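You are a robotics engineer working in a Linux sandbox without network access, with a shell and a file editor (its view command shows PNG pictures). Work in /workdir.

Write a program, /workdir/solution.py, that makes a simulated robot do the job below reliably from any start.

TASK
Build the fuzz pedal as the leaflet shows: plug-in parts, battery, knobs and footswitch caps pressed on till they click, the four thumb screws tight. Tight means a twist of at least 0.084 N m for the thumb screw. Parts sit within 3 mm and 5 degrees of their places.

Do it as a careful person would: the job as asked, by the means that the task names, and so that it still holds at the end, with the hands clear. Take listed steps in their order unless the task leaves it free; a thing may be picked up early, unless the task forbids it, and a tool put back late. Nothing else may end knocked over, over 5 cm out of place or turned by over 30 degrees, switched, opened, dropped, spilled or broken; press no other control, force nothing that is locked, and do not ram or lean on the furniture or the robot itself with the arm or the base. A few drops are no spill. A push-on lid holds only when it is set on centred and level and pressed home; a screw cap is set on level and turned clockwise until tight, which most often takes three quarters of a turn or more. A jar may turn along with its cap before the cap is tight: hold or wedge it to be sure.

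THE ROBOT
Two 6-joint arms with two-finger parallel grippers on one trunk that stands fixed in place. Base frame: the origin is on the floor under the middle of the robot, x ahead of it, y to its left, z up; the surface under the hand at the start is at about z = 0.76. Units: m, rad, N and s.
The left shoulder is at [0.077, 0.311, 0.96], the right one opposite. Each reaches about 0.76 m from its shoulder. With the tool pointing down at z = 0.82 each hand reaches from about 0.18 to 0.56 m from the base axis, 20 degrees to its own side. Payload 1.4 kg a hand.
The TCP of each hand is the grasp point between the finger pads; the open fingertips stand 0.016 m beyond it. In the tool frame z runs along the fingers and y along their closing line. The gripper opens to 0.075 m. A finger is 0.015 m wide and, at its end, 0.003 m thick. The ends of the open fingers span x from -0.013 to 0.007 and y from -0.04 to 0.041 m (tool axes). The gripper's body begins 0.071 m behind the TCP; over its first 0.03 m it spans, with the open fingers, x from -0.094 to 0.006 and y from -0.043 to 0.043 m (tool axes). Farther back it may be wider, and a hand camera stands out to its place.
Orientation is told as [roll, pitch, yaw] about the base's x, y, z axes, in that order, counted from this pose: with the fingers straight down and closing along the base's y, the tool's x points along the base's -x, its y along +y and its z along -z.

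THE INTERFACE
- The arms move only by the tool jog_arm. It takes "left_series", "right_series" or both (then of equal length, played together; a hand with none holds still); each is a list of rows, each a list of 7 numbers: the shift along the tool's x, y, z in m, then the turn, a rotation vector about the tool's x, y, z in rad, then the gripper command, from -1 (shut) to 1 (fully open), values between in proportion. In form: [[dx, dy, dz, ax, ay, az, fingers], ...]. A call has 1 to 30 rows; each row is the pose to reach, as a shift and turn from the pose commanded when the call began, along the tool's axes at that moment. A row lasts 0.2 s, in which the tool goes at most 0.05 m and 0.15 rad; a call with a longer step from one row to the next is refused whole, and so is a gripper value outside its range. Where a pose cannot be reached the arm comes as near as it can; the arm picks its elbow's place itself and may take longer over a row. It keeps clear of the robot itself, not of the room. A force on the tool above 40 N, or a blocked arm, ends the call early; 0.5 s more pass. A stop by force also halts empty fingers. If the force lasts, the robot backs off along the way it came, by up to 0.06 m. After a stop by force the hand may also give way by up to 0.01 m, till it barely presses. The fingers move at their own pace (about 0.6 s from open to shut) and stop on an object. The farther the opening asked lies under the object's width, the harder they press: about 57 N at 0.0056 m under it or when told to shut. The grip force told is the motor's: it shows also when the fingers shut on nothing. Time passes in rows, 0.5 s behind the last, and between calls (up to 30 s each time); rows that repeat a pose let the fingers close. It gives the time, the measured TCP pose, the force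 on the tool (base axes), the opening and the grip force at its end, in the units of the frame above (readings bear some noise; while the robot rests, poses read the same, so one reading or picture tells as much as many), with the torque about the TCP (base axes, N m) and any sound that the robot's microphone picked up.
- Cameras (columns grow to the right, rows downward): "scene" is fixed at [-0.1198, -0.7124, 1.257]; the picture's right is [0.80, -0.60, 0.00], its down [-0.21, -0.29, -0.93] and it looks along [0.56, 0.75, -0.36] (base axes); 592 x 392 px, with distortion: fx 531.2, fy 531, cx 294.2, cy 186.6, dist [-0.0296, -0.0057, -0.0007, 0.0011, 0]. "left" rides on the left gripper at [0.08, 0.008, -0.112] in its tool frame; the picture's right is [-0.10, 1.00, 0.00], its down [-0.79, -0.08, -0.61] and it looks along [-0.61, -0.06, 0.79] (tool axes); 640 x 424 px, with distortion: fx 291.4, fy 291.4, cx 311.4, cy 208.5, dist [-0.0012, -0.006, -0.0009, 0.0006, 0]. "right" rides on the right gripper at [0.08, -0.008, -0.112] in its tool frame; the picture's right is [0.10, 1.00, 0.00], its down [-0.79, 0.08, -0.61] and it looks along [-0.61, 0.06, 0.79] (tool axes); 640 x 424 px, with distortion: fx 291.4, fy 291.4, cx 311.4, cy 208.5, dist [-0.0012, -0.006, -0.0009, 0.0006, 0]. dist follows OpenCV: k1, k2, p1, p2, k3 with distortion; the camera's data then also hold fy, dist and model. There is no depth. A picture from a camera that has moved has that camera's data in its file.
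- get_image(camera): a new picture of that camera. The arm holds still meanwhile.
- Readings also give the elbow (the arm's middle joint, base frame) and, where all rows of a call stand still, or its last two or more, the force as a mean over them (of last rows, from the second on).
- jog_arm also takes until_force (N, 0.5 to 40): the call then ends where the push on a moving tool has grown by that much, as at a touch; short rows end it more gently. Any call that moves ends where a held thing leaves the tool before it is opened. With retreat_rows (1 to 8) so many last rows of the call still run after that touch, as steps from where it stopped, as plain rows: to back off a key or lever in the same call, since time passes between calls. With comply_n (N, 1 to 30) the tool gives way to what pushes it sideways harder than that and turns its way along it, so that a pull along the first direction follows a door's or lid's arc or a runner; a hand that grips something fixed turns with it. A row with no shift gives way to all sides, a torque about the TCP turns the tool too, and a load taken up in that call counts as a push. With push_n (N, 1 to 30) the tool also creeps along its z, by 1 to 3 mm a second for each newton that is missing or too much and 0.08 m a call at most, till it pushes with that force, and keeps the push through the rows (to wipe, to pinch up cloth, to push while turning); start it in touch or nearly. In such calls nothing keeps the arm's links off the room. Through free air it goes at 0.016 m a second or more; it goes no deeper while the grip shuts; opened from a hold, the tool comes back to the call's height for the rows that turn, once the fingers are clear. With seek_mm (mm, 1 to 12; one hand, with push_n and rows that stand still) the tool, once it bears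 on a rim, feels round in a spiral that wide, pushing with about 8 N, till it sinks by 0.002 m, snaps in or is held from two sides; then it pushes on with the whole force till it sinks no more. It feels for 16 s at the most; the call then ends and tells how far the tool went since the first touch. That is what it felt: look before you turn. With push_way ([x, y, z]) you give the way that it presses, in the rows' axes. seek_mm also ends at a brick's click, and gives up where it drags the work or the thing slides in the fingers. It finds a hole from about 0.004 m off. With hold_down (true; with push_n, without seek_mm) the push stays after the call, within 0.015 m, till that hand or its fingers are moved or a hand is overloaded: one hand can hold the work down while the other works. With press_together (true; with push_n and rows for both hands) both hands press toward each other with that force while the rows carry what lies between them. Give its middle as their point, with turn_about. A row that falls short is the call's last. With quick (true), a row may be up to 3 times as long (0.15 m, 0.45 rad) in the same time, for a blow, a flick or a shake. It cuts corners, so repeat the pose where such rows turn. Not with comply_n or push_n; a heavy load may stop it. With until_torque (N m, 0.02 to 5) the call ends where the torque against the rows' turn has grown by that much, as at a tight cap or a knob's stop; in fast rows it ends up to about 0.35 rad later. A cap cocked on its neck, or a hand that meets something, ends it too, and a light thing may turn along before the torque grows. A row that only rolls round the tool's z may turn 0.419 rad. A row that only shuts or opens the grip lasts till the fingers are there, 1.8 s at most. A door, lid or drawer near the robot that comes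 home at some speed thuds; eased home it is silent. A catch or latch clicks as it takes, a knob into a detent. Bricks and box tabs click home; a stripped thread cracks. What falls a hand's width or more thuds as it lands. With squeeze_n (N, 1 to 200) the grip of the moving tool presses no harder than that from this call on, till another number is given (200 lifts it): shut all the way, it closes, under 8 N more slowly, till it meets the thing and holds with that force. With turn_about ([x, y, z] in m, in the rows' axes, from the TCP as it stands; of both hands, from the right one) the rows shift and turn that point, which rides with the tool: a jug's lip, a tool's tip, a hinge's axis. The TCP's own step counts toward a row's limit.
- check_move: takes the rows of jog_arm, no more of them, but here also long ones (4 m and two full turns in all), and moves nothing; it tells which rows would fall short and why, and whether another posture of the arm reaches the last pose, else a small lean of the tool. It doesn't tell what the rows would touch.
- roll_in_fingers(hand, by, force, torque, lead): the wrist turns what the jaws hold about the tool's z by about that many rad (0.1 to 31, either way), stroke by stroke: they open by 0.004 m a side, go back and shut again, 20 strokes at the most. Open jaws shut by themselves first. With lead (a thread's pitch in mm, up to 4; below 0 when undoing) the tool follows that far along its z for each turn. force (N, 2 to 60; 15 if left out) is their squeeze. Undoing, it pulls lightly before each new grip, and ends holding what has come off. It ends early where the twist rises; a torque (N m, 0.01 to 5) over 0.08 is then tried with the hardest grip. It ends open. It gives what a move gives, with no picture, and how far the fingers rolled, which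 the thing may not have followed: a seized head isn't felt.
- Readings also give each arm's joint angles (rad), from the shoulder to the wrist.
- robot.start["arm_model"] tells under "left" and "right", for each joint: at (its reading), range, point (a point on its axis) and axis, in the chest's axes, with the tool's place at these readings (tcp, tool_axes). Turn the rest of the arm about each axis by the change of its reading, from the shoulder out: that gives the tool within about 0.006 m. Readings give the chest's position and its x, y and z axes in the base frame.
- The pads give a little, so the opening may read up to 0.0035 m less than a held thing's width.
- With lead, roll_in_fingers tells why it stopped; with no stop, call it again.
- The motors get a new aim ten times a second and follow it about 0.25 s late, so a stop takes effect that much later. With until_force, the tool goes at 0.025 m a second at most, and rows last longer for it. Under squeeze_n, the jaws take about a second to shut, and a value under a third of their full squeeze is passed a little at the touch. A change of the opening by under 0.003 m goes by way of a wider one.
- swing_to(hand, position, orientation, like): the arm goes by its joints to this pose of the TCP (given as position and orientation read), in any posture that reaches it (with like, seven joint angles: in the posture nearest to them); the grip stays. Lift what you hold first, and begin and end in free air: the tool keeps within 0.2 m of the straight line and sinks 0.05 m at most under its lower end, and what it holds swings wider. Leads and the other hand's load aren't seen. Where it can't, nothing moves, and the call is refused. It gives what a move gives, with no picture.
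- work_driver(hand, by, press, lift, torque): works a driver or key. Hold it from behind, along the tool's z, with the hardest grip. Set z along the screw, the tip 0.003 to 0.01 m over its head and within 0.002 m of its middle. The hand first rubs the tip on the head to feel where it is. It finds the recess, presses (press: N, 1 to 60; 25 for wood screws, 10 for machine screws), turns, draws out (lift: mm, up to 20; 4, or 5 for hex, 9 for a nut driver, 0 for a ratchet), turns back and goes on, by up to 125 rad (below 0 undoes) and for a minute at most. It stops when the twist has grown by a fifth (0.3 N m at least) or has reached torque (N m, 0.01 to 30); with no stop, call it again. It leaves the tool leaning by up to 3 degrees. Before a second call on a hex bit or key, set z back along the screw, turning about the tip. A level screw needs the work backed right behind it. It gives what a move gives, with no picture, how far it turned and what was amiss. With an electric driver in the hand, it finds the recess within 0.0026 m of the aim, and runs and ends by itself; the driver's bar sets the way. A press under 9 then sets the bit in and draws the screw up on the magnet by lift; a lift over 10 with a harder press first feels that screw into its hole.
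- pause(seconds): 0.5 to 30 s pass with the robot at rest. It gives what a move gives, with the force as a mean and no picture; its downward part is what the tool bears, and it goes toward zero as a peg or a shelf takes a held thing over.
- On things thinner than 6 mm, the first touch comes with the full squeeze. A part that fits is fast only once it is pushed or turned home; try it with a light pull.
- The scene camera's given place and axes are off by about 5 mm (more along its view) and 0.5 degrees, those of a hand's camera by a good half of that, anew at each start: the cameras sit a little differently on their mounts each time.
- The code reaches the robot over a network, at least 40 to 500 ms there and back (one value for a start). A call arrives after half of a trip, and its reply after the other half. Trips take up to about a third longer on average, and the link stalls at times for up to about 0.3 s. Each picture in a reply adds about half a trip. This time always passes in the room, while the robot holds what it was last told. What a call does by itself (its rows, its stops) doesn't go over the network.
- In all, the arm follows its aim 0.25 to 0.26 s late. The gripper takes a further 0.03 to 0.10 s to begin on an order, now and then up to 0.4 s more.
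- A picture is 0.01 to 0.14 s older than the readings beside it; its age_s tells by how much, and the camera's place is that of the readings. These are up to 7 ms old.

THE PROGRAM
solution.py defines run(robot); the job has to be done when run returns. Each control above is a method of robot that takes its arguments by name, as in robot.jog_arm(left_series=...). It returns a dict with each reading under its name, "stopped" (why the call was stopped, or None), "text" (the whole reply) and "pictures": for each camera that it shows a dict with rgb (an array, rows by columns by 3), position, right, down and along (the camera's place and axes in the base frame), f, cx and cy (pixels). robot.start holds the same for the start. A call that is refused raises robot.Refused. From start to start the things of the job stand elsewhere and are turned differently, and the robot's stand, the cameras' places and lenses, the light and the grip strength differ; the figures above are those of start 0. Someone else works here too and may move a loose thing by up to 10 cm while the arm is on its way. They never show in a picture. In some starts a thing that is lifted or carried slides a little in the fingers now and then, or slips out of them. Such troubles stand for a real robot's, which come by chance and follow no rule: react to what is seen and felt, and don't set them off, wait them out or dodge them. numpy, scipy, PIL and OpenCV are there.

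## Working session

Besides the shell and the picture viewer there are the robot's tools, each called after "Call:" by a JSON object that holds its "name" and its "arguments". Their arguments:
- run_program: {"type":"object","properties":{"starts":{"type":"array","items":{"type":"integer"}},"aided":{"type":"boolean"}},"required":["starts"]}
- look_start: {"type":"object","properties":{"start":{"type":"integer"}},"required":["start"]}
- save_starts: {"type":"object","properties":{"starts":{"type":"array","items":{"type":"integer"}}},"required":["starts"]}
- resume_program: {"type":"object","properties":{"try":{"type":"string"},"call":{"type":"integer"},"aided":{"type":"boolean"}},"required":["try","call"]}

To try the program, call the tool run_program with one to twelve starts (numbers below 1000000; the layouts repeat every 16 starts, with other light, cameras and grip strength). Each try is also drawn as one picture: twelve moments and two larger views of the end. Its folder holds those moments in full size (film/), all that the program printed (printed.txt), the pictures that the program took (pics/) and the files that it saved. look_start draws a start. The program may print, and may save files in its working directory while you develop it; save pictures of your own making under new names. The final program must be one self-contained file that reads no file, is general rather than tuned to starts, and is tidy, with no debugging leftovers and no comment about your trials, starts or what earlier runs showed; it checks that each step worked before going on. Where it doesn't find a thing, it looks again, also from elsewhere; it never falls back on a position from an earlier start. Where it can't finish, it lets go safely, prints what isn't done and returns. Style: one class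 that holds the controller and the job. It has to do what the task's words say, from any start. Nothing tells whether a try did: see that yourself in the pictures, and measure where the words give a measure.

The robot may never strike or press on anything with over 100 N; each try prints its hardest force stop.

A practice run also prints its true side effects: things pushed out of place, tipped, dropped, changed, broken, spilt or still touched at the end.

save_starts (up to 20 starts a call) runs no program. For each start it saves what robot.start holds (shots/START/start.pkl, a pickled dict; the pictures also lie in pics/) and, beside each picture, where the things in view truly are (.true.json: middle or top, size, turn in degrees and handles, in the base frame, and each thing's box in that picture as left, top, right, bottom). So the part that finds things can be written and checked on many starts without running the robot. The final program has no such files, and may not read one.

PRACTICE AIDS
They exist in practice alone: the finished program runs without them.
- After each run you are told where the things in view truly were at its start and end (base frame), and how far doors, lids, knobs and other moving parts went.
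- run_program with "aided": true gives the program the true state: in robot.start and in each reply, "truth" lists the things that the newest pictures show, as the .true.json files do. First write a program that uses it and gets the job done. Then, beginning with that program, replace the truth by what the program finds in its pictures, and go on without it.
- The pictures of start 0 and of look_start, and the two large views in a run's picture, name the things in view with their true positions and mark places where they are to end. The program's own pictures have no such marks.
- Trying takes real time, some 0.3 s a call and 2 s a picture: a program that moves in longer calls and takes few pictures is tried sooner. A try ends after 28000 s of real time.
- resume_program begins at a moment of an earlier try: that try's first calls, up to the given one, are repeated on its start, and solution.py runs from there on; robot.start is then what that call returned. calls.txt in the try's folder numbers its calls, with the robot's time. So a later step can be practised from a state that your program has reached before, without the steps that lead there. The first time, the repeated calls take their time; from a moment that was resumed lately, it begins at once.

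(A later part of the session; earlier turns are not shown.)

```bash
cd /workdir; cat src/a_geom.py src/b_sight.py
```

```text
"""Builds the fuzz pedal with the two arms, guided by the hand cameras."""
import functools
import itertools
from types import SimpleNamespace as Record

import cv2
import numpy as np
from scipy.spatial import ConvexHull
from scipy.spatial.transform import Rotation

MM = 0.001
DEG = np.pi / 180
UP = np.array([0.0, 0.0, 1.0])
TOOL_DOWN = np.diag([-1.0, 1.0, -1.0])


# ---------------------------------------------------------------- geometry
# A pose is a 4 x 4 matrix; a step is a shift and a rotation vector, six numbers in all.

def turn(vector):
    return Rotation.from_rotvec(np.array(vector, float)).as_matrix()


def turn_of(matrix):
    return Rotation.from_matrix(matrix).as_rotvec()


def about_z(angle):
    return turn(np.multiply.outer(angle, UP))


def about_y(angle):
    return turn(np.multiply.outer(angle, [0, 1, 0]))


def unit(vector):
    return vector / (np.linalg.norm(vector, axis=-1, keepdims=True) + 1e-12)


def ramp(value, low, high):
    return np.clip((value - low) / (high - low), 0, 1)


def wrap(angle, period=2 * np.pi):
    return (angle + period / 2) % period - period / 2


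def apart(point, others):
    return all(np.linalg.norm((point - other)[:2]) > 10 * MM for other in others)


def frame(position=(0, 0, 0), rotation=np.eye(3)):
    pose = np.zeros(np.broadcast_shapes(np.shape(position)[:-1], np.shape(rotation)[:-2]) + (4, 4))
    pose[..., :3, :3], pose[..., :3, 3], pose[..., 3, 3] = rotation, position, 1
    return pose


def inverse(pose):
    return np.linalg.inv(pose)


def apply(pose, points):
    return np.asarray(points) @ pose[:3, :3].T + pose[:3, 3]


def shifted(pose, shift):
    return frame(pose[..., :3, 3] + shift, pose[..., :3, :3])


def nudged(pose, step):
    """The pose shifted by step[:3] and turned about its own origin by step[3:]."""
    return frame(pose[:3, 3] + step[..., :3], turn(step[..., 3:]) @ pose[:3, :3])


def step_between(start, end):
    return np.r_[end[:3, 3] - start[:3, 3], turn_of(end[:3, :3] @ start[:3, :3].T)]


def yaw_of(pose):
    return np.arctan2(pose[1, 0], pose[0, 0])


def tilt_of(pose):
    return np.arccos(np.clip(pose[2, 2], -1, 1))


def leaning(yaw, lean):
    """The tool's axes when its fingers point down and lean toward the heading yaw."""
    return about_z(yaw) @ about_y(-np.asarray(lean)) @ TOOL_DOWN


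def carried(lever=(0, 0, 0), axes=np.eye(3)):
    """How a step, given along the axes, moves a frame that rides at the lever's end."""
    x, y, z = lever
    jacobian = np.zeros((6, 6))
    jacobian[:3, :3] = jacobian[3:, 3:] = axes
    jacobian[:3, 3:] = np.array([[0, z, -y], [-z, 0, x], [y, -x, 0]]) @ axes
    return jacobian


def doubt(across, height, tilt, yaw):
    """The covariance of a step, from spreads in millimetres and degrees."""
    return np.diag(np.square([across * MM, across * MM, height * MM, tilt * DEG, tilt * DEG, yaw * DEG]))


# ---------------------------------------------------------------- shapes
# A shape is made of convex solids, which hide and block things, and of marks: points on its
# edges, each with its direction, the signed radius if it is on a cylinder's flank, and the
# edge's length if that is straight. Sizes in mm.

def line(start, end, spacing=3.0):
    start, end = np.array(start, float), np.array(end, float)
    length = np.linalg.norm(end - start)
    count = int(np.clip(length / spacing + 0.37, 2, 24))
    return [Record(marks=[[*(start + (end - start) * (k + 1) / (count + 1)), *unit(end - start), 0, length]
                          for k in range(count)])]


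def path(*corners, spacing=3.0):
    return sum((line(a, b, spacing) for a, b in zip(corners, corners[1:])), [])


def rect(x, y, half_x, half_y, z):
    return path(*[(x + a * half_x, y + b * half_y, z) for a, b in ((1, 1), (-1, 1), (-1, -1), (1, -1), (1, 1))])


def circle(x, y, radius, z):
    angles = np.linspace(0, 2 * np.pi, 10 if radius < 3.7 else 18, endpoint=False)
    return [Record(marks=[[x + radius * np.cos(a), y + radius * np.sin(a), z, -np.sin(a), np.cos(a), 0, 0, 0]
                          for a in angles])]


def solid(corners, colour=None):
    return [Record(corners=np.array(corners, float), colour=colour)]


def block(x, y, half_x, half_y, low, high, colour=None):
    return solid(list(itertools.product((x - half_x, x + half_x), (y - half_y, y + half_y), (low, high))), colour)


def peg(x, y, radius, low, high, colour=None, top_radius=None):
    angles = np.linspace(0, 2 * np.pi, 12, endpoint=False)
    return solid([(x + r * np.cos(a), y + r * np.sin(a), z)
                  for r, z in ((radius, low), (top_radius or radius, high)) for a in angles], colour)


def box(x, y, half_x, half_y, low, high, colour=None, foot=True):
    parts = block(x, y, half_x, half_y, low, high, colour) + rect(x, y, half_x, half_y, high)
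    if high - low > 2.7:
        for a, b in itertools.product((x - half_x, x + half_x), (y - half_y, y + half_y)):
            parts += line((a, b, low), (a, b, high), 2.0)
    return parts + (rect(x, y, half_x, half_y, low) if foot else [])


def cylinder(x, y, radius, low, high, colour=None, foot=True, top_radius=None):
    top_radius = top_radius or radius
    flanks = [[x, y, low + (high - low) * share, 0, 0, 1, side * (radius + (top_radius - radius) * share), 0]
              for share in np.linspace(0, 1, 5 if high - low < 7.3 else 7)[1:-1] for side in (-1, 1)]
    return (peg(x, y, radius, low, high, colour, top_radius) + [Record(marks=flanks)]
            + circle(x, y, top_radius, high) + (circle(x, y, radius, low) if foot else []))


def make_shape(parts):
    marks = np.array([mark for part in parts for mark in getattr(part, "marks", [])], float).reshape(-1, 8)
    solids = [part for part in parts if hasattr(part, "corners")]
    corners = [part.corners * MM for part in solids]
    planes = np.tile([0.0, 0, 0, -1], (14, len(solids), 1))
    skin = []
    for index, points in enumerate(corners):
        hull = ConvexHull(points)
        faces = np.unique(hull.equations.round(6) + 0.0, axis=0)[:14]
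        planes[:len(faces), index] = faces
        touching = np.abs(points @ faces[:, :3].T + faces[:, 3]) < 0.01 * MM
        for a, b in zip(*np.nonzero(np.triu(touching.astype(int) @ touching.T >= 2, 1))):
            count = min(int(np.linalg.norm(points[a] - points[b]) / (3 * MM)) + 2, 26)
            skin.append(np.linspace(points[a], points[b], count))
    every = np.vstack(corners)
    return Record(points=marks[:, :3] * MM, ways=marks[:, 3:6], radii=marks[:, 6] * MM,
                  bold=(marks[:, 7] > 62) | (marks[:, 7] < 62).all(), corners=corners,
                  planes=planes.astype(np.float32), skin=np.unique(np.vstack(skin).round(4), axis=0),
                  colours=[part.colour for part in solids], low=every.min(0), high=every.max(0),
                  middle=(every.min(0) + every.max(0)) / 2, reach=np.linalg.norm(np.ptp(every, axis=0)) / 2)


def heights_over(shape, points):
    """For each face of each of the shape's solids, the height of each point over it."""
    faces = shape.planes.reshape(-1, 4)
    return (faces[:, :3] @ points.T.astype(np.float32) + faces[:, 3:]).reshape(*shape.planes.shape[:2], -1)


def hidden_by(shape, points, eye, margin=-0.15 * MM):
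    """Which of the points the shape, grown by the margin, hides from the eye (all in the shape's frame)."""
    heights = heights_over(shape, np.vstack([eye, points])) - np.float32(margin)
    heights = heights[:, ~(heights > 0).all(2).any(0)]
    rate = heights[..., :1] - heights[..., 1:] + np.float32(1e-9)
    cut = -heights[..., 1:] / rate
    return (np.where(rate < 0, cut, 0).max(0) < np.where(rate >= 0, cut, 1).min(0)).any(0)


def clearance(shape, points, enough):
    """About how far the nearest of the points (in the shape's frame) is from the shape."""
    near = points[((points > shape.low - enough) & (points < shape.high + enough)).all(1)]
    return min(heights_over(shape, near).max(0).min(), enough) if len(near) else enough


def gap_between(first, first_pose, second, second_pose, enough):
    relative = inverse(first_pose) @ second_pose
    if np.linalg.norm(apply(relative, second.middle) - first.middle) > first.reach + second.reach + enough:
        return enough
    return min(clearance(first, apply(relative, second.skin), enough),
               clearance(second, apply(inverse(relative), first.skin), enough))


# ---------------------------------------------------------------- arms
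# Joints, as counted here: azimuth, three pitches, the wrist's sideways tilt and its roll.

def make_arm(start, side):
    model = start["arm_model"][side]
    at, limits, points, axes = (np.array(model[key])[[0, 1, 3, 4, 5, 6]] for key in ("at", "range", "point", "axis"))
    points = points + start["chest position"]
    tool = frame(np.add(model["tcp"], start["chest position"]), turn(turn_of(np.array(model["tool_axes"]).T)))
    wrist = points[4] + axes[4] * ((points[5] - points[4]) @ axes[4])
    arm = Record(base=np.r_[points[0, :2], points[1, 2]], offset=np.linalg.norm(points[1, :2] - points[0, :2]),
                 links=np.linalg.norm(np.diff([*points[1:4], wrist], axis=0), axis=1),
                 wrist=apply(inverse(tool), wrist))
    joints = joints_for(arm, tool)
    signs = np.sign((arm_axes(arm, joints)[1] * axes).sum(1))
    arm.limits = np.sort(joints[:, None] + signs[:, None] * (limits - at[:, None]), axis=1)
    return arm


def arm_points(arm, joints):
    """Shoulder, elbow, the forearm's end and the wrist."""
    out = about_z(joints[..., 0])[..., 0]
    points = [arm.base + out * arm.offset]
    for length, pitch in zip(arm.links, np.cumsum(joints[..., 1:4], -1).T):
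        points.append(points[-1] + length * (out * np.sin(pitch)[..., None] + UP * np.cos(pitch)[..., None]))
    return points


def tool_pose(arm, joints):
    angles = np.stack([joints[..., 1:4].sum(-1), joints[..., 4], joints[..., 5]], -1)
    rotation = about_z(joints[..., 0]) @ Rotation.from_euler("YXZ", angles).as_matrix()
    return frame(arm_points(arm, joints)[-1] - rotation @ arm.wrist, rotation)


def joints_for(arm, pose):
    """The joints that give the tool this pose; where it is out of reach, the elbow comes out straight."""
    wrist = pose[..., :3, 3] + pose[..., :3, :3] @ arm.wrist - arm.base
    azimuth = np.arctan2(wrist[..., 1], wrist[..., 0])
    local = about_z(-azimuth) @ pose[..., :3, :3]
    pitch = np.arctan2(local[..., 0, 2], local[..., 2, 2]) % (2 * np.pi)
    upper, fore, last = arm.links
    out = np.hypot(wrist[..., 0], wrist[..., 1]) - arm.offset - last * np.sin(pitch)
    up = wrist[..., 2] - last * np.cos(pitch)
    elbow = np.arccos(np.clip((out ** 2 + up ** 2 - upper ** 2 - fore ** 2) / (2 * upper * fore), -1, 1))
    shoulder = np.arctan2(out, up) - np.arctan2(fore * np.sin(elbow), upper + fore * np.cos(elbow))
    return np.stack([azimuth, shoulder, elbow, pitch - shoulder - elbow,
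                     -np.arcsin(np.clip(local[..., 1, 2], -1, 1)), np.arctan2(local[..., 1, 0], local[..., 1, 1])], -1)


def joint_room(arm, joints):
    """The least angle left to a joint's stop; a nearly straight elbow counts as one."""
    room = np.minimum(joints - arm.limits[:, 0], arm.limits[:, 1] - joints)
    return np.minimum(room.min(-1), joints[..., 2] - 0.4)


def arm_axes(arm, joints):
    """A point on each joint's axis, and that axis."""
    points = arm_points(arm, joints)
    plane = about_z(joints[0])
    axes = [UP, *[plane[:, 1]] * 3, (plane @ about_y(joints[1:4].sum()))[:, 0], tool_pose(arm, joints)[:3, 2]]
    return np.array([arm.base, *points, points[-1]]), np.array(axes)


def arm_jacobian(arm, joints, point):
    points, axes = arm_axes(arm, joints)
    return np.vstack([np.cross(axes, point - points).T, axes.T])


def gravity_loads(arm, joints):
    """Roughly the torque (N m) that the arm's weight puts on each joint."""
    points, axes = arm_axes(arm, joints)
    middles = np.array([*(points[1:3] + points[2:4]) / 2, points[3], points[4],
                        apply(tool_pose(arm, joints), (-0.04, 0, -0.1))])
    torques = np.cross(middles - points[:, None], -9.8 * np.outer([1.4, 0.9, 0.45, 0.4, 0.7], UP))
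    return np.triu((torques * axes[:, None]).sum(2), -1).sum(1)


# ---------------------------------------------------------------- pictures

def edge_directions(rgb):
    down, across = np.gradient(np.sqrt(rgb + 8), axis=(0, 1))
    strongest = cv2.dilate((across ** 2 + down ** 2).sum(2), np.ones((3, 3)))[..., None]
    field = np.dstack([(across ** 2 - down ** 2).sum(2), 2 * (across * down).sum(2)]) / (strongest + 0.01)
    return cv2.GaussianBlur(1.5 * field, (0, 0), 0.7)


def make_view(picture):
    """A picture without lens distortion, with the camera's pose as it was read and a field of edge directions."""
    matrix = np.array([[picture["f"], 0, picture["cx"]], [0, picture.get("fy", picture["f"]), picture["cy"]], [0, 0, 1]])
    rgb = cv2.undistort(np.ascontiguousarray(picture["rgb"]), matrix, np.array(picture.get("dist", [0.0] * 5), float))
    rgb = cv2.GaussianBlur(rgb.astype(np.float32), (0, 0), 0.6)
    axes = turn(turn_of(np.array([picture["right"], picture["down"], picture["along"]]).T))
    return Record(name="view", rgb=rgb, fields={0: edge_directions(rgb)}, focal=np.diag(matrix)[:2], centre=matrix[:2, 2],
                  size=np.array(rgb.shape[1::-1]), read=frame(picture["position"], axes))


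def stencil(view, colour):
    """The view with only the patches of this colour left in it."""
    rgb = np.dstack([cv2.GaussianBlur(ramp(tint(view, colour), 0.3, 0.6), (0, 0), 0.8) * 30 + 50] * 3)
    return Record(**{**vars(view), "rgb": rgb, "fields": {0: edge_directions(rgb)}})


def edge_field(view, blur):
    level = min((0, 1.5, 3, 6), key=lambda each: abs(each - blur))
    if level not in view.fields:
        view.fields[level] = cv2.GaussianBlur(view.fields[0], (0, 0), level) * np.float32(1 + level / 4)
    return view.fields[level]


def project(view, points):
    local = (np.asarray(points) - view.pose[:3, 3]) @ view.pose[:3, :3]
    return local[..., :2] / np.maximum(local[..., 2:], 1e-3) * view.focal + view.centre


def inside(view, pixels, margin=4):
    return ((pixels > margin) & (pixels < view.size - 1 - margin)).all(-1)


def sample(image, pixels):
    """The image's values at the pixels, which come as an array of rows by columns by 2."""
    return cv2.remap(image, np.clip(pixels, -9, 9999).astype(np.float32), None, cv2.INTER_LINEAR)


def painted(view, shape, pose):
    """For each pixel the number of the shape's solid that it shows, or 0."""
    labels = np.zeros(view.size[::-1], np.uint8)
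    solids = [apply(pose, corners) - view.pose[:3, 3] for corners in shape.corners]
    for index in np.argsort([-np.linalg.norm(points.mean(0)) for points in solids]):
        if (solids[index] @ view.pose[:3, 2]).min() > 0.005:
            outline = cv2.convexHull((project(view, solids[index] + view.pose[:3, 3]) * 8).astype(np.int32))
            cv2.fillConvexPoly(labels, outline, int(index) + 1, shift=3)
    return labels


def silhouette(view, shape, pose, grow, colour=None):
    """A mask of the pixels that the shape's solids cover, or those of them that have this colour."""
    part = Record(corners=[corners for corners, each in zip(shape.corners, shape.colours) if colour in (None, each)])
    return cv2.dilate(painted(view, part, pose), np.ones((2 * grow + 1,) * 2, np.uint8)) > 0


def tint(view, colour):
    """How surely each pixel has this colour, from 0 to 1."""
    if colour not in view.tints:
        logs = np.log(view.rgb + 8)
        hue = np.dstack([logs[..., 0] - logs[..., 1], logs[..., 2] - logs[..., 1]])
        if colour in HUES:
            wanted, least, width = np.array(HUES[colour][:2]), *HUES[colour][2:]
            along = hue @ wanted / (wanted @ wanted)
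            stray = hue @ (unit(wanted)[::-1] * [1, -1]) / np.maximum(along, 0.6) / width
            sureness = ramp(along, least - 0.15, least + 0.15) * np.exp(-0.5 * stray ** 4)
        else:
            around = cv2.medianBlur(view.rgb[::4, ::4].astype(np.uint8), 11 if colour == "silver" else 21)
            around = cv2.resize(around, tuple(view.size)) + 8.0
            light = np.log((view.rgb.mean(2) + 8) / around.mean(2))
            rough = cv2.morphologyEx(light, cv2.MORPH_GRADIENT, np.ones((5, 5))) * ramp(light, -0.6, -0.3)
            thin = cv2.blur(cv2.morphologyEx(light, cv2.MORPH_TOPHAT, np.ones((9, 9))), (3, 3))
            sureness = {"black": ramp(-light, 0.25, 0.6), "cream": ramp(light, 0.25, 0.55), "pins": ramp(thin, 0.08, 0.35),
                        "silver": ramp(light, 0.06, 0.3), "sheen": ramp(np.maximum(light, rough), 0.1, 0.35)}[colour]
            sureness *= 1 - ramp(np.linalg.norm(hue, axis=2), 0.22, 0.42)
            if colour in ("silver", "sheen"):
                sureness *= 1 - cv2.dilate(ramp(hue[..., 0] - np.log(around[..., 0] / around[..., 1]), 0.08, 0.16), np.ones((3, 3)))
        view.tints[colour] = sureness.astype(np.float32)
    return view.tints[colour]


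def seen_marks(view, shape, pose, blockers, bold=False, margin=4, index=None):
    """The shape's marks in sight, or those on its long edges: places, pixels and normals in the picture."""
    eye = view.pose[:3, 3]
    sight = unit(shape.points - apply(inverse(pose), eye))
    points = apply(pose, shape.points + unit(sight[:, [1, 0, 2]] * [-1, 1, 0]) * shape.radii[:, None])
    if index is None:
        index = np.nonzero(inside(view, project(view, points), margin) & ((points - eye) @ view.pose[:3, 2] > 0.02)
                           & (np.abs((sight * shape.ways).sum(1)) < 0.98) & (shape.bold | (not bold)))[0]
        for other, other_pose, grown in [(shape, pose, -0.3 * MM), *blockers]:
            back = inverse(other_pose)
            index = index[~hidden_by(other, apply(back, points[index]), apply(back, eye), grown)]
    pixels, ahead = project(view, [points[index], points[index] + shape.ways[index] @ pose[:3, :3].T * MM])
    return Record(view=view, index=index, points=points[index], pixels=pixels, normals=unit((ahead - pixels)[:, ::-1] * [1, -1]))


def lone_share(marks):
    """How much of a stretch of edge each mark has to itself in the picture."""
    return 1 / np.exp(-np.square(marks.pixels[:, None] - marks.pixels).sum(2) / 9).sum(1)


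def mark_jacobian(marks, origin):
    """Pixels that each mark moves along its normal per step of its shape about the origin."""
    view = marks.view
    local = (marks.points - view.pose[:3, 3]) @ view.pose[:3, :3]
    flat = marks.normals * view.focal / local[:, 2:]
    push = np.c_[flat, -(flat * local[:, :2]).sum(1) / local[:, 2]] @ view.pose[:3, :3].T
    return np.c_[push, np.cross(marks.points - origin, push)]


def edge_agreement(marks, origin, steps, blur):
    """For each step of the shape and each mark, how well an edge runs there: 1 at best, 0 by chance."""
    view, (x, y) = marks.view, marks.normals.T
    moves = np.concatenate([np.broadcast_to(np.eye(3)[:, None], (3, len(x), 3)),
                            np.cross(np.eye(3)[:, None], marks.points - origin), [marks.points - view.pose[:3, 3]]])
    lens = view.pose[:3, :3] @ np.array([[view.focal[0], 0, 0], [0, view.focal[1], 0], [*view.centre, 1]])
    steps = np.c_[steps, np.ones(len(steps))].astype(np.float32)
    u, v, depth = (steps @ (moves @ column).astype(np.float32) for column in lens.T)
    depth = np.maximum(depth, 0.01)
    found = cv2.remap(edge_field(view, blur), u / depth, v / depth, cv2.INTER_LINEAR)
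    return found[..., 0] * (x * x - y * y).astype(np.float32) + found[..., 1] * (2 * x * y).astype(np.float32)


def nearest_edges(marks, spread):
    """For each mark the colour edge that best fits it: its offset in pixels and its weight."""
    steps = np.arange(-int(6 * spread) - 3, int(6 * spread) + 4) / 2
    spots = marks.pixels[:, None] + steps[None, :, None] * marks.normals[:, None]
    colours = sum(sample(marks.view.rgb, spots + side * marks.normals[:, None, ::-1] * [1, -1]) for side in (-1, 0, 1)) / 3
    change = np.linalg.norm(colours[:, 2:] - colours[:, :-2], axis=2) / np.sqrt(colours.mean(axis=(1, 2))[:, None] + 8)
    before, here, after = change[:, :-2], change[:, 1:-1], change[:, 2:]
    peak = (here > before) & (here >= after) & (here > 0.22)
    places = steps[2:-2] + np.where(peak, (before - after) / np.minimum(4 * (before + after - 2 * here), -1e-6), 0)
    merit = np.where(peak, here / (here + 0.7), 0) * np.exp(-0.5 * (places / spread) ** 2)
    best = (np.arange(len(merit)), merit.argmax(1))
    return places[best], merit[best]


def match(sights, shape, start, covariance):
    """Fits a shape to the edges in the sights (pairs of view and blockers), from a pose known that well."""
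    def look(bold=False):
        return [marks for marks in (seen_marks(view, shape, pose, blockers, bold) for view, blockers in sights)
                if len(marks.index) > 2]

    def jacobian():
        return np.vstack([mark_jacobian(marks, pose[:3, 3]) for marks in seen])

    pose, prior = start, np.linalg.inv(covariance)
    seen, spread, random = look(), covariance, np.random.default_rng(0)
    for attempt in range(9):
        play = np.sqrt(((jacobian() @ spread) * jacobian()).sum(1).mean()) if seen else 0
        if play < 0.9:
            break
        seen = play > 3 and look(bold=True) or look()
        steps = random.normal(size=(int(min(300 * play, 2500)), 6)) @ np.linalg.cholesky(spread).T
        steps[0] = 0
        away = steps + step_between(start, pose)
        scores = sum(edge_agreement(marks, pose[:3, 3], steps, play / 3).sum(1) for marks in seen)
        best = steps[np.argsort(((away @ prior) * away).sum(1) / 2 - scores)[:12]]
        pose, spread = nudged(pose, best[0]), spread * 0.12 + (best - best[0]).T @ (best - best[0]) / 30
    for spread in (1.3, 1.0, 0.8, 0.7, None):
        seen = look() if spread in (1.3, 0.7) else [seen_marks(marks.view, shape, pose, [], index=marks.index) for marks in seen]
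        if not seen:
            return Record(pose=pose, count=0, support=0.0, merit=0.0)
        rows = jacobian()
        offsets, weights = np.hstack([nearest_edges(marks, spread or 0.7) for marks in seen])
        information, pull = rows.T @ (rows * weights[:, None]) / 0.3, rows.T @ (weights * offsets) / 0.3
        if spread:
            pose = nudged(pose, np.linalg.solve(information + prior, pull - prior @ step_between(start, pose)))
    agreement = np.hstack([edge_agreement(marks, pose[:3, 3], np.zeros((1, 6)), 0)[0] for marks in seen])
    return Record(pose=pose, information=information, pull=pull, count=len(agreement), support=agreement.mean(),
                  merit=(agreement - 0.2) @ np.hstack([lone_share(marks) for marks in seen]))
```

```bash
cd /workdir; cat src/c_const.py src/c_kit.py
```

```text
TABLE_HEIGHT = 0.76
WIDEST, GENTLE_SQUEEZE, FULL_SQUEEZE = 0.075, 7, 200
HEADROOM = 0.097
SIGHT_LINE = np.array([-0.55, 0, 0.835])
JOINT_OFFSET = np.array([0.03, 0.02, 0.02, 0.045, 0.04, 0.045])
JOINT_SLACK = np.array([0.9, 0.8, 0.9, 1.0, 0.9, 0.6]) * 1e-3
JOINT_PLAY = np.array([2.85, 0.8, 0.6, 0.1, 0.6, 0.85]) * 1e-3
JOINT_SAG = np.array([0, 1.3, 2.7, 3.5, 3.5, 0]) * 1e-3
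JOINT_SAG_DOUBT = np.array([0.01, 0.6, 1.8, 5, 4, 0.01]) * 1e-3
JOINT_FRICTION = np.array([3.8, 15, 9.5, 7, 5, 6.5]) * 1e-3
JOINT_STIFFNESS = np.array([80.0, 80, 80, 10, 10, 10])
LEAST_JOINT_STEP = np.array([1, 1.2, 2.5, 2.5, 1.5, 2]) * 1e-3
VIEWS_KEPT, ATTEMPTS = 8, 5
FINGER_END = 15.6
MAP_CORNER, MAP_SIZE = np.array([0.1, -0.55]), (700, 1100)
# The room that the gripper is given, sideways and below in mm: least at the fingertips, most at its body.
MARGINS = ((1, 0.4), (2.5, 1.8), (4.5, 4.5), (7, 8))
# The large things, each with its height over the table as the kit is laid out.
DECKS = {"board": 0.038, "panel": 0.0412, "enclosure": 0.002, "pedal": 0.04, "parts tray": 0.026, "panel tray": 0.026}
LANDMARKS = ("board", "panel", "enclosure", "pedal")

# A colour as log(red / green) and log(blue / green), the least share of that, and its width.
HUES = {"green": (-1.05, -0.55, 0.5, 0.3), "purple": (0.8, 0.95, 0.5, 0.3), "blue": (-0.35, 0.6, 0.42, 0.25),
        "orange": (0.63, -0.95, 0.72, 0.16), "gold": (0.29, -0.9, 0.62, 0.13), "red": (1.45, -0.15, 0.55, 0.35)}
# For a colour that shadows or the mat may share: the sureness from which it counts, its cap and its weight.
COLOUR_WORTH = {"black": (0.25, 0.5, 1), "pins": (0.3, 0.9, 2), "silver": (0.1, 1, 0.4)}
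BONUS = 3.0
LEAST_SUPPORT, LEAST_TINTED, LEAST_MERIT, SURE_MERIT = 0.37, 0.25, 10.0, 17.0
# How many degrees the tool may lean as it fits a part, where that is not 42.
MOST_LEAN = {"knob": 25, "screw": 51}
BITE = 2.6 * MM
PRESSES = (7, 10, 13, 16, 20, 24, 28)
# A screw takes about five turns to run down. The twist that is asked of it includes the wrist's own friction.
STROKE, FIRM_STEP, FREE_STROKES, MOST_STROKES, SCREW_TWIST = 2.6, 0.09, 12, 22, 0.15
# How well a thing's pose in the fingers is known, along the tool's axes: as they have shut on it, and if it may have slid.
PINCH_DOUBT = np.diag(np.square([0.5 * MM, 0.3 * MM, 0.5 * MM, DEG, 2.5 * DEG, DEG]))
SLIDE_DOUBT = np.diag(np.square([3 * MM, 0.4 * MM, 2.5 * MM, DEG, 5 * DEG, DEG]))
ON_END = np.array([[0.0, 0, -1], [-1, 0, 0], [0, 1, 0]])
FINGERTIPS = np.array([1, 0, FINGER_END]) * MM
COLUMN = np.array([(0.095 * np.cos(angle), 0.095 * np.sin(angle), 0.1) for angle in np.arange(0, 360, 15) * DEG])
# The space beside each tray's outer edge, where other things stand.
NEIGHBOURS = {"left": list(itertools.product((-0.12, 0.15), (0.112, 0.25), (-0.026, 0.006))),
              "right": list(itertools.product((-0.12, 0.15), (-0.112, -0.25), (-0.026, 0.04)))}
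BENCHES = {"left": (0.36, 0.02), "right": (0.355, -0.085)}
# Where a part is set down between two grips: on the table, well out or close in, or on the near half of its tray.
RESTS = ((0.39, 0.2), (0.3, 0.27), (0.5, 0.2))
# Where, about the place that it aims at, a part is tried until it goes in.
PECKS = [(0, 0)] * 2 + [np.sqrt(0.5 + 0.48 * index) * MM * about_z(index * 2.4)[:2, 0] for index in range(20)]
# Looks at a tray: the point aimed at, from its middle, the bearing and the distance.
TRAY_VIEWS = ((0.04, 0.045, -25, 0.17), (0.05, 0, 0, 0.18), (0.04, -0.045, 35, 0.17), (-0.05, -0.045, 40, 0.17),
              (-0.06, 0, 0, 0.17), (-0.03, 0, 0, 0.22), (-0.05, 0.045, -30, 0.17))
TRAY_HALF = (0.106, 0.1)
# Where a plate is looked for, and where else a part, with y toward the hand's own side.
PLATE_AREAS = np.array([(0.58, 0.2), (0.56, 0.12), (0.56, 0.28), (0.4, 0.2), (0.4, 0.04)])
TABLE_AREAS = np.array([*itertools.product((0.3, 0.42), (-0.1, 0.02, 0.14, 0.26, 0.38)), *itertools.product((0.52, 0.6), (0, 0.36))])
# What lies on each hand's side: a plate on a tray, and the small parts.
KIT = {"left": ("board", "parts tray", "battery", "relay", "capacitor", "capacitor", "chip", "transistor", "transistor"),
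       "right": ("panel", "panel tray", "cap", "cap", "knob", "knob", "knob", "screw", "screw", "screw", "screw")}


# ---------------------------------------------------------------- the kit and the gripper, in mm
# In a thing's own frame x points away from the builder and z up, as it stands in the finished pedal.

@functools.lru_cache(maxsize=64)
def gripper_shape(opening):
    parts = block(-42, 0, 52, opening / 2 + 32, -71, -57) + block(-44, 0, 52, 45, -125, -71)
    for side in (-1, 1):
        def at(x, out, z):
            return x, side * (opening / 2 + out), z

        levels = [[at(x, out, z) for x in (far, 7.1) for out in (0, thick)]
                  for far, thick, z in ((-5, 2.8, FINGER_END), (-25.5, 7.5, -12.6), (-60, 26, -57))]
        parts += solid(levels[0] + levels[1]) + solid(levels[1] + levels[2])
        parts += path(at(-26.6, 0, -14), at(-5, 0, 14.4), at(7.1, 0, 14.3), at(7.1, 2.73, 14.3),
                      at(7.1, 7.45, -12.55), at(7.1, 17.24, -36), spacing=2.0)
    return make_shape(parts)


def lattice(corners, spacing):
    """Points all over the faces of a solid with eight corners."""
    corners = corners.reshape(2, 2, 2, 3)
    counts = [int(np.linalg.norm(np.diff(corners, axis=axis), axis=-1).max() / spacing) + 2 for axis in range(3)]
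    shares = np.array(list(itertools.product(*(np.linspace(0, 1, count) for count in counts))))
    shares = shares[(shares % 1 == 0).any(1)]
    return np.einsum("ni,nj,nk,ijkl->nl", *(np.c_[1 - share, share] for share in shares.T), corners)


@functools.cache
def gripper_points(opening):
    return np.vstack([lattice(corners, spacing * MM) for corners, spacing in zip(gripper_shape(opening).corners, (12, 12, 4, 7, 4, 7))])


def camera_shape():
    return make_shape(block(0, 0, 24, 24, -27, 3))


def tray_parts():
    return block(0, 0, 105, 95.2, -26, 0) + rect(0, 0, 100.2, 90.3, 0) + rect(0, 0, 105, 95.2, -1.1)


def parts_tray_shape():
    parts = tray_parts() + box(-73.5, 0, 6.8, 11.5, 0, 5.4) + box(-24.5, -48, 6.8, 11.5, 0, 5.4)
    for side in (-1, 1):
        for y in (side * 34, side * 68):
            parts += cylinder(-73.5, y, 5.7, 0, 5.4) + circle(-73.5, y, 3.3, 5.4)
        parts += block(56, side * 30, 36, 4, 0, 10)
    return make_shape(parts)


def panel_tray_shape():
    return make_shape(tray_parts() + [part for y in (-72, -24, 24, 72) for part in cylinder(-86.3, y, 4.8, 0, 9.6)])


def enclosure_shape():
    parts = block(0, 0, 59, 72.5, 0, 5) + rect(0, 0, 59, 72.5, 35) + rect(0, 0, 59, 72.5, 2)
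    for a in (-1, 1):
        parts += block(a * 57.5, 0, 1.5, 72.5, 0, 35) + block(0, a * 71, 59, 1.5, 0, 35)
        parts += line((a * 56, -59.5, 35), (a * 56, 59.5, 35)) + line((-46, a * 69.5, 35), (46, a * 69.5, 35))
        for b in (-1, 1):
            parts += block(a * 52.5, b * 66, 6.5, 6.5, 0, 35) + circle(a * 51, b * 64.5, 2.2, 35)
            parts += path((a * 56, b * 59.5, 35), (a * 46, b * 59.5, 35), (a * 46, b * 69.5, 35))
            parts += line((a * 59, b * 72.5, 2), (a * 59, b * 72.5, 35), 5)
        parts += cylinder(-7.3, a * 46.3, 3.2, 5, 8.7, "gold") + cylinder(46.4, a * 46.3, 3.2, 5, 8.7, "gold")
        parts += cylinder(-7.3, a * 46.3, 1.6, 8.7, 18, foot=False)
        parts += block(-36.5 + a * 15.1, 0, 1.1, 28.1, 5, 10, "black") + block(-36.5, a * 27, 16.2, 1.1, 5, 10, "black")
    return make_shape(parts + rect(-36.5, 0, 16.2, 28.1, 10) + rect(-36.5, 0, 16.2, 28.1, 5))


def board_shape():
    parts = box(0, 0, 33, 52.2, -1.6, 0, "green", foot=False) + circle(-26.3, 46, 2.2, 0) + circle(-26.3, -46, 2.2, 0)
    for x in (0.7, -22.3):
        parts += box(x, 0, 5.9, 10.4, 0, 5.4, "black")
        parts += cylinder(x, 31, 5.5, 0, 5.5, "black") + cylinder(x, -31, 5.5, 0, 5.5, "black")
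    for y in (-36, 0, 36):
        parts += box(22.6, y, 5.7, 5.7, 0, 11, "silver") + cylinder(22.6, y, 2.9, 11, 39.7, "silver", foot=False)
    return make_shape(parts)


def panel_parts():
    parts = box(0, 0, 59.3, 72.7, -2.7, 0, "purple") + box(0, 0, 2, 29.7, 0, 19.4)
    for side in (-1, 1):
        parts += circle(51.2, side * 64.6, 2.7, 0) + circle(-51.2, side * 64.6, 2.7, 0) + circle(41.3, side * 36, 4.8, 0)
        parts += cylinder(-30, side * 42.1, 4.5, 2.5, 16.6, foot=False) + peg(-30, side * 42.1, 7, 0, 2.5)
        parts += block(-30, side * 42.1, 6, 6, -13, -2)
    return parts + circle(41.3, 0, 4.8, 0)


def pedal_shape():
    shafts = [part for y in (-36, 0, 36) for part in cylinder(41, y, 2.7, 0, 13.4, foot=False)]
    return make_shape(panel_parts() + shafts + block(0, 0, 59, 72.5, -40, -2.7))


def make_shapes():
    def can(radius, height, colour):
        return make_shape(cylinder(0, 0, radius, 5.3, height, colour) + cylinder(0, 0, 2.4, 0, 5.3, "pins"))

    def brick(height, colour, pins=()):
        return make_shape(box(0, 0, 5.35, 9.85, 5.7, height, colour) + box(0, 0, 3.7, 8.2, 0, 5.7)
                          + [part for x in pins for part in block(x, 0, 0.1, 6.9, 1, 5.3, "pins")])

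    battery = (block(0, 7.45, 12.7, 16.85, 0, 17, "black") + block(0, -14.9, 12.7, 5.5, 0, 17, "gold")
               + box(0, 1.95, 12.7, 22.35, 0, 17)[1:] + block(0, -22.4, 10, 2.1, 5, 12)
               + path((12.7, -9.4, 0), (12.7, -9.4, 17), (-12.7, -9.4, 17), (-12.7, -9.4, 0), (12.7, -9.4, 0)))
    return {"table": make_shape(block(0, 0, 900, 900, -40, 0)), "camera": camera_shape(),
            "parts tray": parts_tray_shape(), "panel tray": panel_tray_shape(),
            "enclosure": enclosure_shape(), "board": board_shape(), "panel": make_shape(panel_parts()), "pedal": pedal_shape(),
            "capacitor": can(5.3, 18.1, "blue"), "transistor": can(4.85, 14.2, "silver"),
            "chip": brick(11.2, "black", (-3.7, 3.7)), "relay": brick(17.2, "orange"), "battery": make_shape(battery),
            "screw": make_shape(cylinder(0, 0, 6.3, 9.6, 18.1, "gold") + cylinder(0, 0, 2, 0, 9.6)),
            "knob": make_shape(cylinder(0, 0, 10.6, 0, 17.3, "cream", top_radius=9.0)),
            "cap": make_shape(cylinder(0, 0, 11.2, 0, 11, "red", top_radius=9.6))}


@functools.cache
def resting_turns(name):
    """The ways in which a thing may stand or lie, the upright ones first."""
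    def around(tilt, count, period=360):
        return [about_z(yaw) @ turn(np.array(tilt) * DEG) for yaw in np.arange(count) * period / count * DEG]

    if name == "battery":
        return around((0, 0, 0), 36)
    if name in ("chip", "relay"):
        return (around((0, 0, 0), 12, 180) + around((0, 70 if name == "chip" else 90, 0), 20)
                + around((90, 0, 0), 20) + around((180, 0, 0), 10, 180))
    return around((0, 0, 0), 1) + around((0, 90, 0), 20) + around((180, 0, 0), 1)


# Where a thing is pinched: the middle and half size of a box, and the axes along which the fingers may close on it.
# A round thing is pinched across from any side, or by its ends.
HANDLES = {
    "enclosure": [((-57.5, 0, 27), (1.5, 4, 8), "x"), ((-25, 71, 27), (4, 1.5, 8), "y"), ((-25, -71, 27), (4, 1.5, 8), "y")],
    "board": [((22.6, 0, 5.5), (5.7, 5.7, 5.5), "xy")], "battery": [((0, 0, 8.5), (12.7, 24.3, 8.5), "xy")],
    "panel": [((0, 0, 10), (3, 30, 10), "xy")], "pedal": [((0, 0, 10), (3, 30, 10), "xy")],
    "chip": [((0, 0, 8.45), (5.35, 9.85, 2.75), "xy")], "relay": [((0, 0, 11.45), (5.35, 9.85, 5.75), "xy")],
    "capacitor": [((0, 0, 11.85), (0, 5.3, 6.25), "round"), ((0, 0, 9.05), (2, 9.05, 2), "ends")],
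    "transistor": [((0, 0, 9.75), (0, 4.85, 4.2), "round"), ((0, 0, 7.1), (2, 7.1, 2), "ends")],
    "screw": [((0, 0, 13.85), (0, 6.3, 4.25), "round"), ((0, 0, 9.05), (1.6, 9.05, 1.6), "ends")],
    "knob": [((0, 0, 8.6), (0, 10.2, 8.6), "round"), ((0, 0, 8.65), (6, 8.65, 6), "ends")],
    "cap": [((0, 0, 5.5), (0, 10.8, 5.5), "round"), ((0, 0, 5.5), (6.5, 5.5, 6.5), "ends")]}
HANDLE_YAWS = {"x": (90, 270), "y": (0, 180), "xy": (0, 90, 180, 270), "round": (0,), "ends": (0, 180)}


@functools.cache
def grips_for(name):
    """The tool's poses in the thing's frame that pinch a handle, each with its width, firmness and middle of contact.

    They hold just as well after each of the spins about a round thing's axis.
    """
    poses, widths, firmness, contacts = [], [], [], []
    for middle, half, axes in HANDLES[name]:
        most = 60 if name in DECKS else 0 if axes == "ends" else 180
        for yaw in HANDLE_YAWS[axes]:
            across, width = half[1::-1] if yaw % 180 else half[:2]
            face = np.array(list(itertools.product(np.linspace(-across, across, 13 if across else 1), [0],
                                                   np.linspace(-half[2], half[2], 25))))
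            leans, us, zs = np.reshape(np.meshgrid(np.arange(-most, most + 1, 7.5 if across else 2.5), np.arange(-4, 5, 2 if across else 1),
                                                   np.arange(-half[2] - 3, half[2] + 4, max(half[2] / 4.5, 1))), (3, -1))
            rotations = leaning(0 * leans, leans * DEG)
            origins = np.c_[us, 0 * us, zs] - rotations @ (2, 0, FINGER_END - 4)
            x, _, z = np.moveaxis((face - origins[:, None]) @ rotations, -1, 0)
            touching = (z < FINGER_END - 0.8) & (z > -10) & (x < 6.4) & (x > np.maximum(-12, 0.7 * (z - FINGER_END) - 4.3))
            weights = touching / (touching.sum(1, keepdims=True) + 1e-9)
            centres = weights @ face
            spreads = np.sqrt((weights * np.square(face - centres[:, None]).sum(2)).sum(1))
            good = spreads > 1.0
            place = frame(np.array(middle) * MM, (ON_END if axes == "ends" else np.eye(3)) @ about_z(yaw * DEG))
            poses.append(place @ frame(origins[good] * MM, rotations[good]))
            widths.append(np.full(good.sum(), 2 * width * MM))
            askew = np.abs(centres[:, 0]) / 8 if across else np.square(((weights * x).sum(1) - 0.5) / 5)
            firmness.append((np.minimum(spreads / 3, 1.2) - askew - (axes == "ends"))[good])
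            contacts.append(apply(place, centres[good] * MM))
    return Record(poses=np.vstack(poses), widths=np.hstack(widths), firmness=np.hstack(firmness), contacts=np.vstack(contacts),
                  spins=frame(rotation=about_z(np.arange(0, 360, 15 if HANDLES[name][0][2] == "round" else 360) * DEG)))
```

```bash
cd /workdir/dev; (timeout 280 python3 smoke.py left x14 2>&1 | tail -5) ; (timeout 280 python3 smoke.py right x14 2>&1 | tail -5)
```

```text
 168   push 0 [0.5 -0.2 -2.0][0.0 -0.1 0.0] [0.0 0.0 0.0]
 168 ENTERED battery
 171 ===== park left  cpu 66
 172 ===== park right  cpu 66
['capa 45', 'capa 23', 'chip 22', 'rela 19', 'tran 20', 'tran 20', 'batt 21', 'park 1', 'park 0']
 397   push 0 [-0.0 -0.0 -2.0][-0.0 0.0 0.0] [0.0 0.0 0.0]
 397 ENTERED cap
 400 ===== park left  cpu 68
 400 ===== park right  cpu 68
['<lamb 0', 'fetch 0', 'pane 23', 'scre 26', 'scre 23', 'scre 25', 'scre 23', 'tight 45', 'tight 45', 'tight 45', 'tight 45', 'knob 19', 'knob 19', 'knob 19', 'cap 21', 'cap 21', 'park 0', 'park 1']
```

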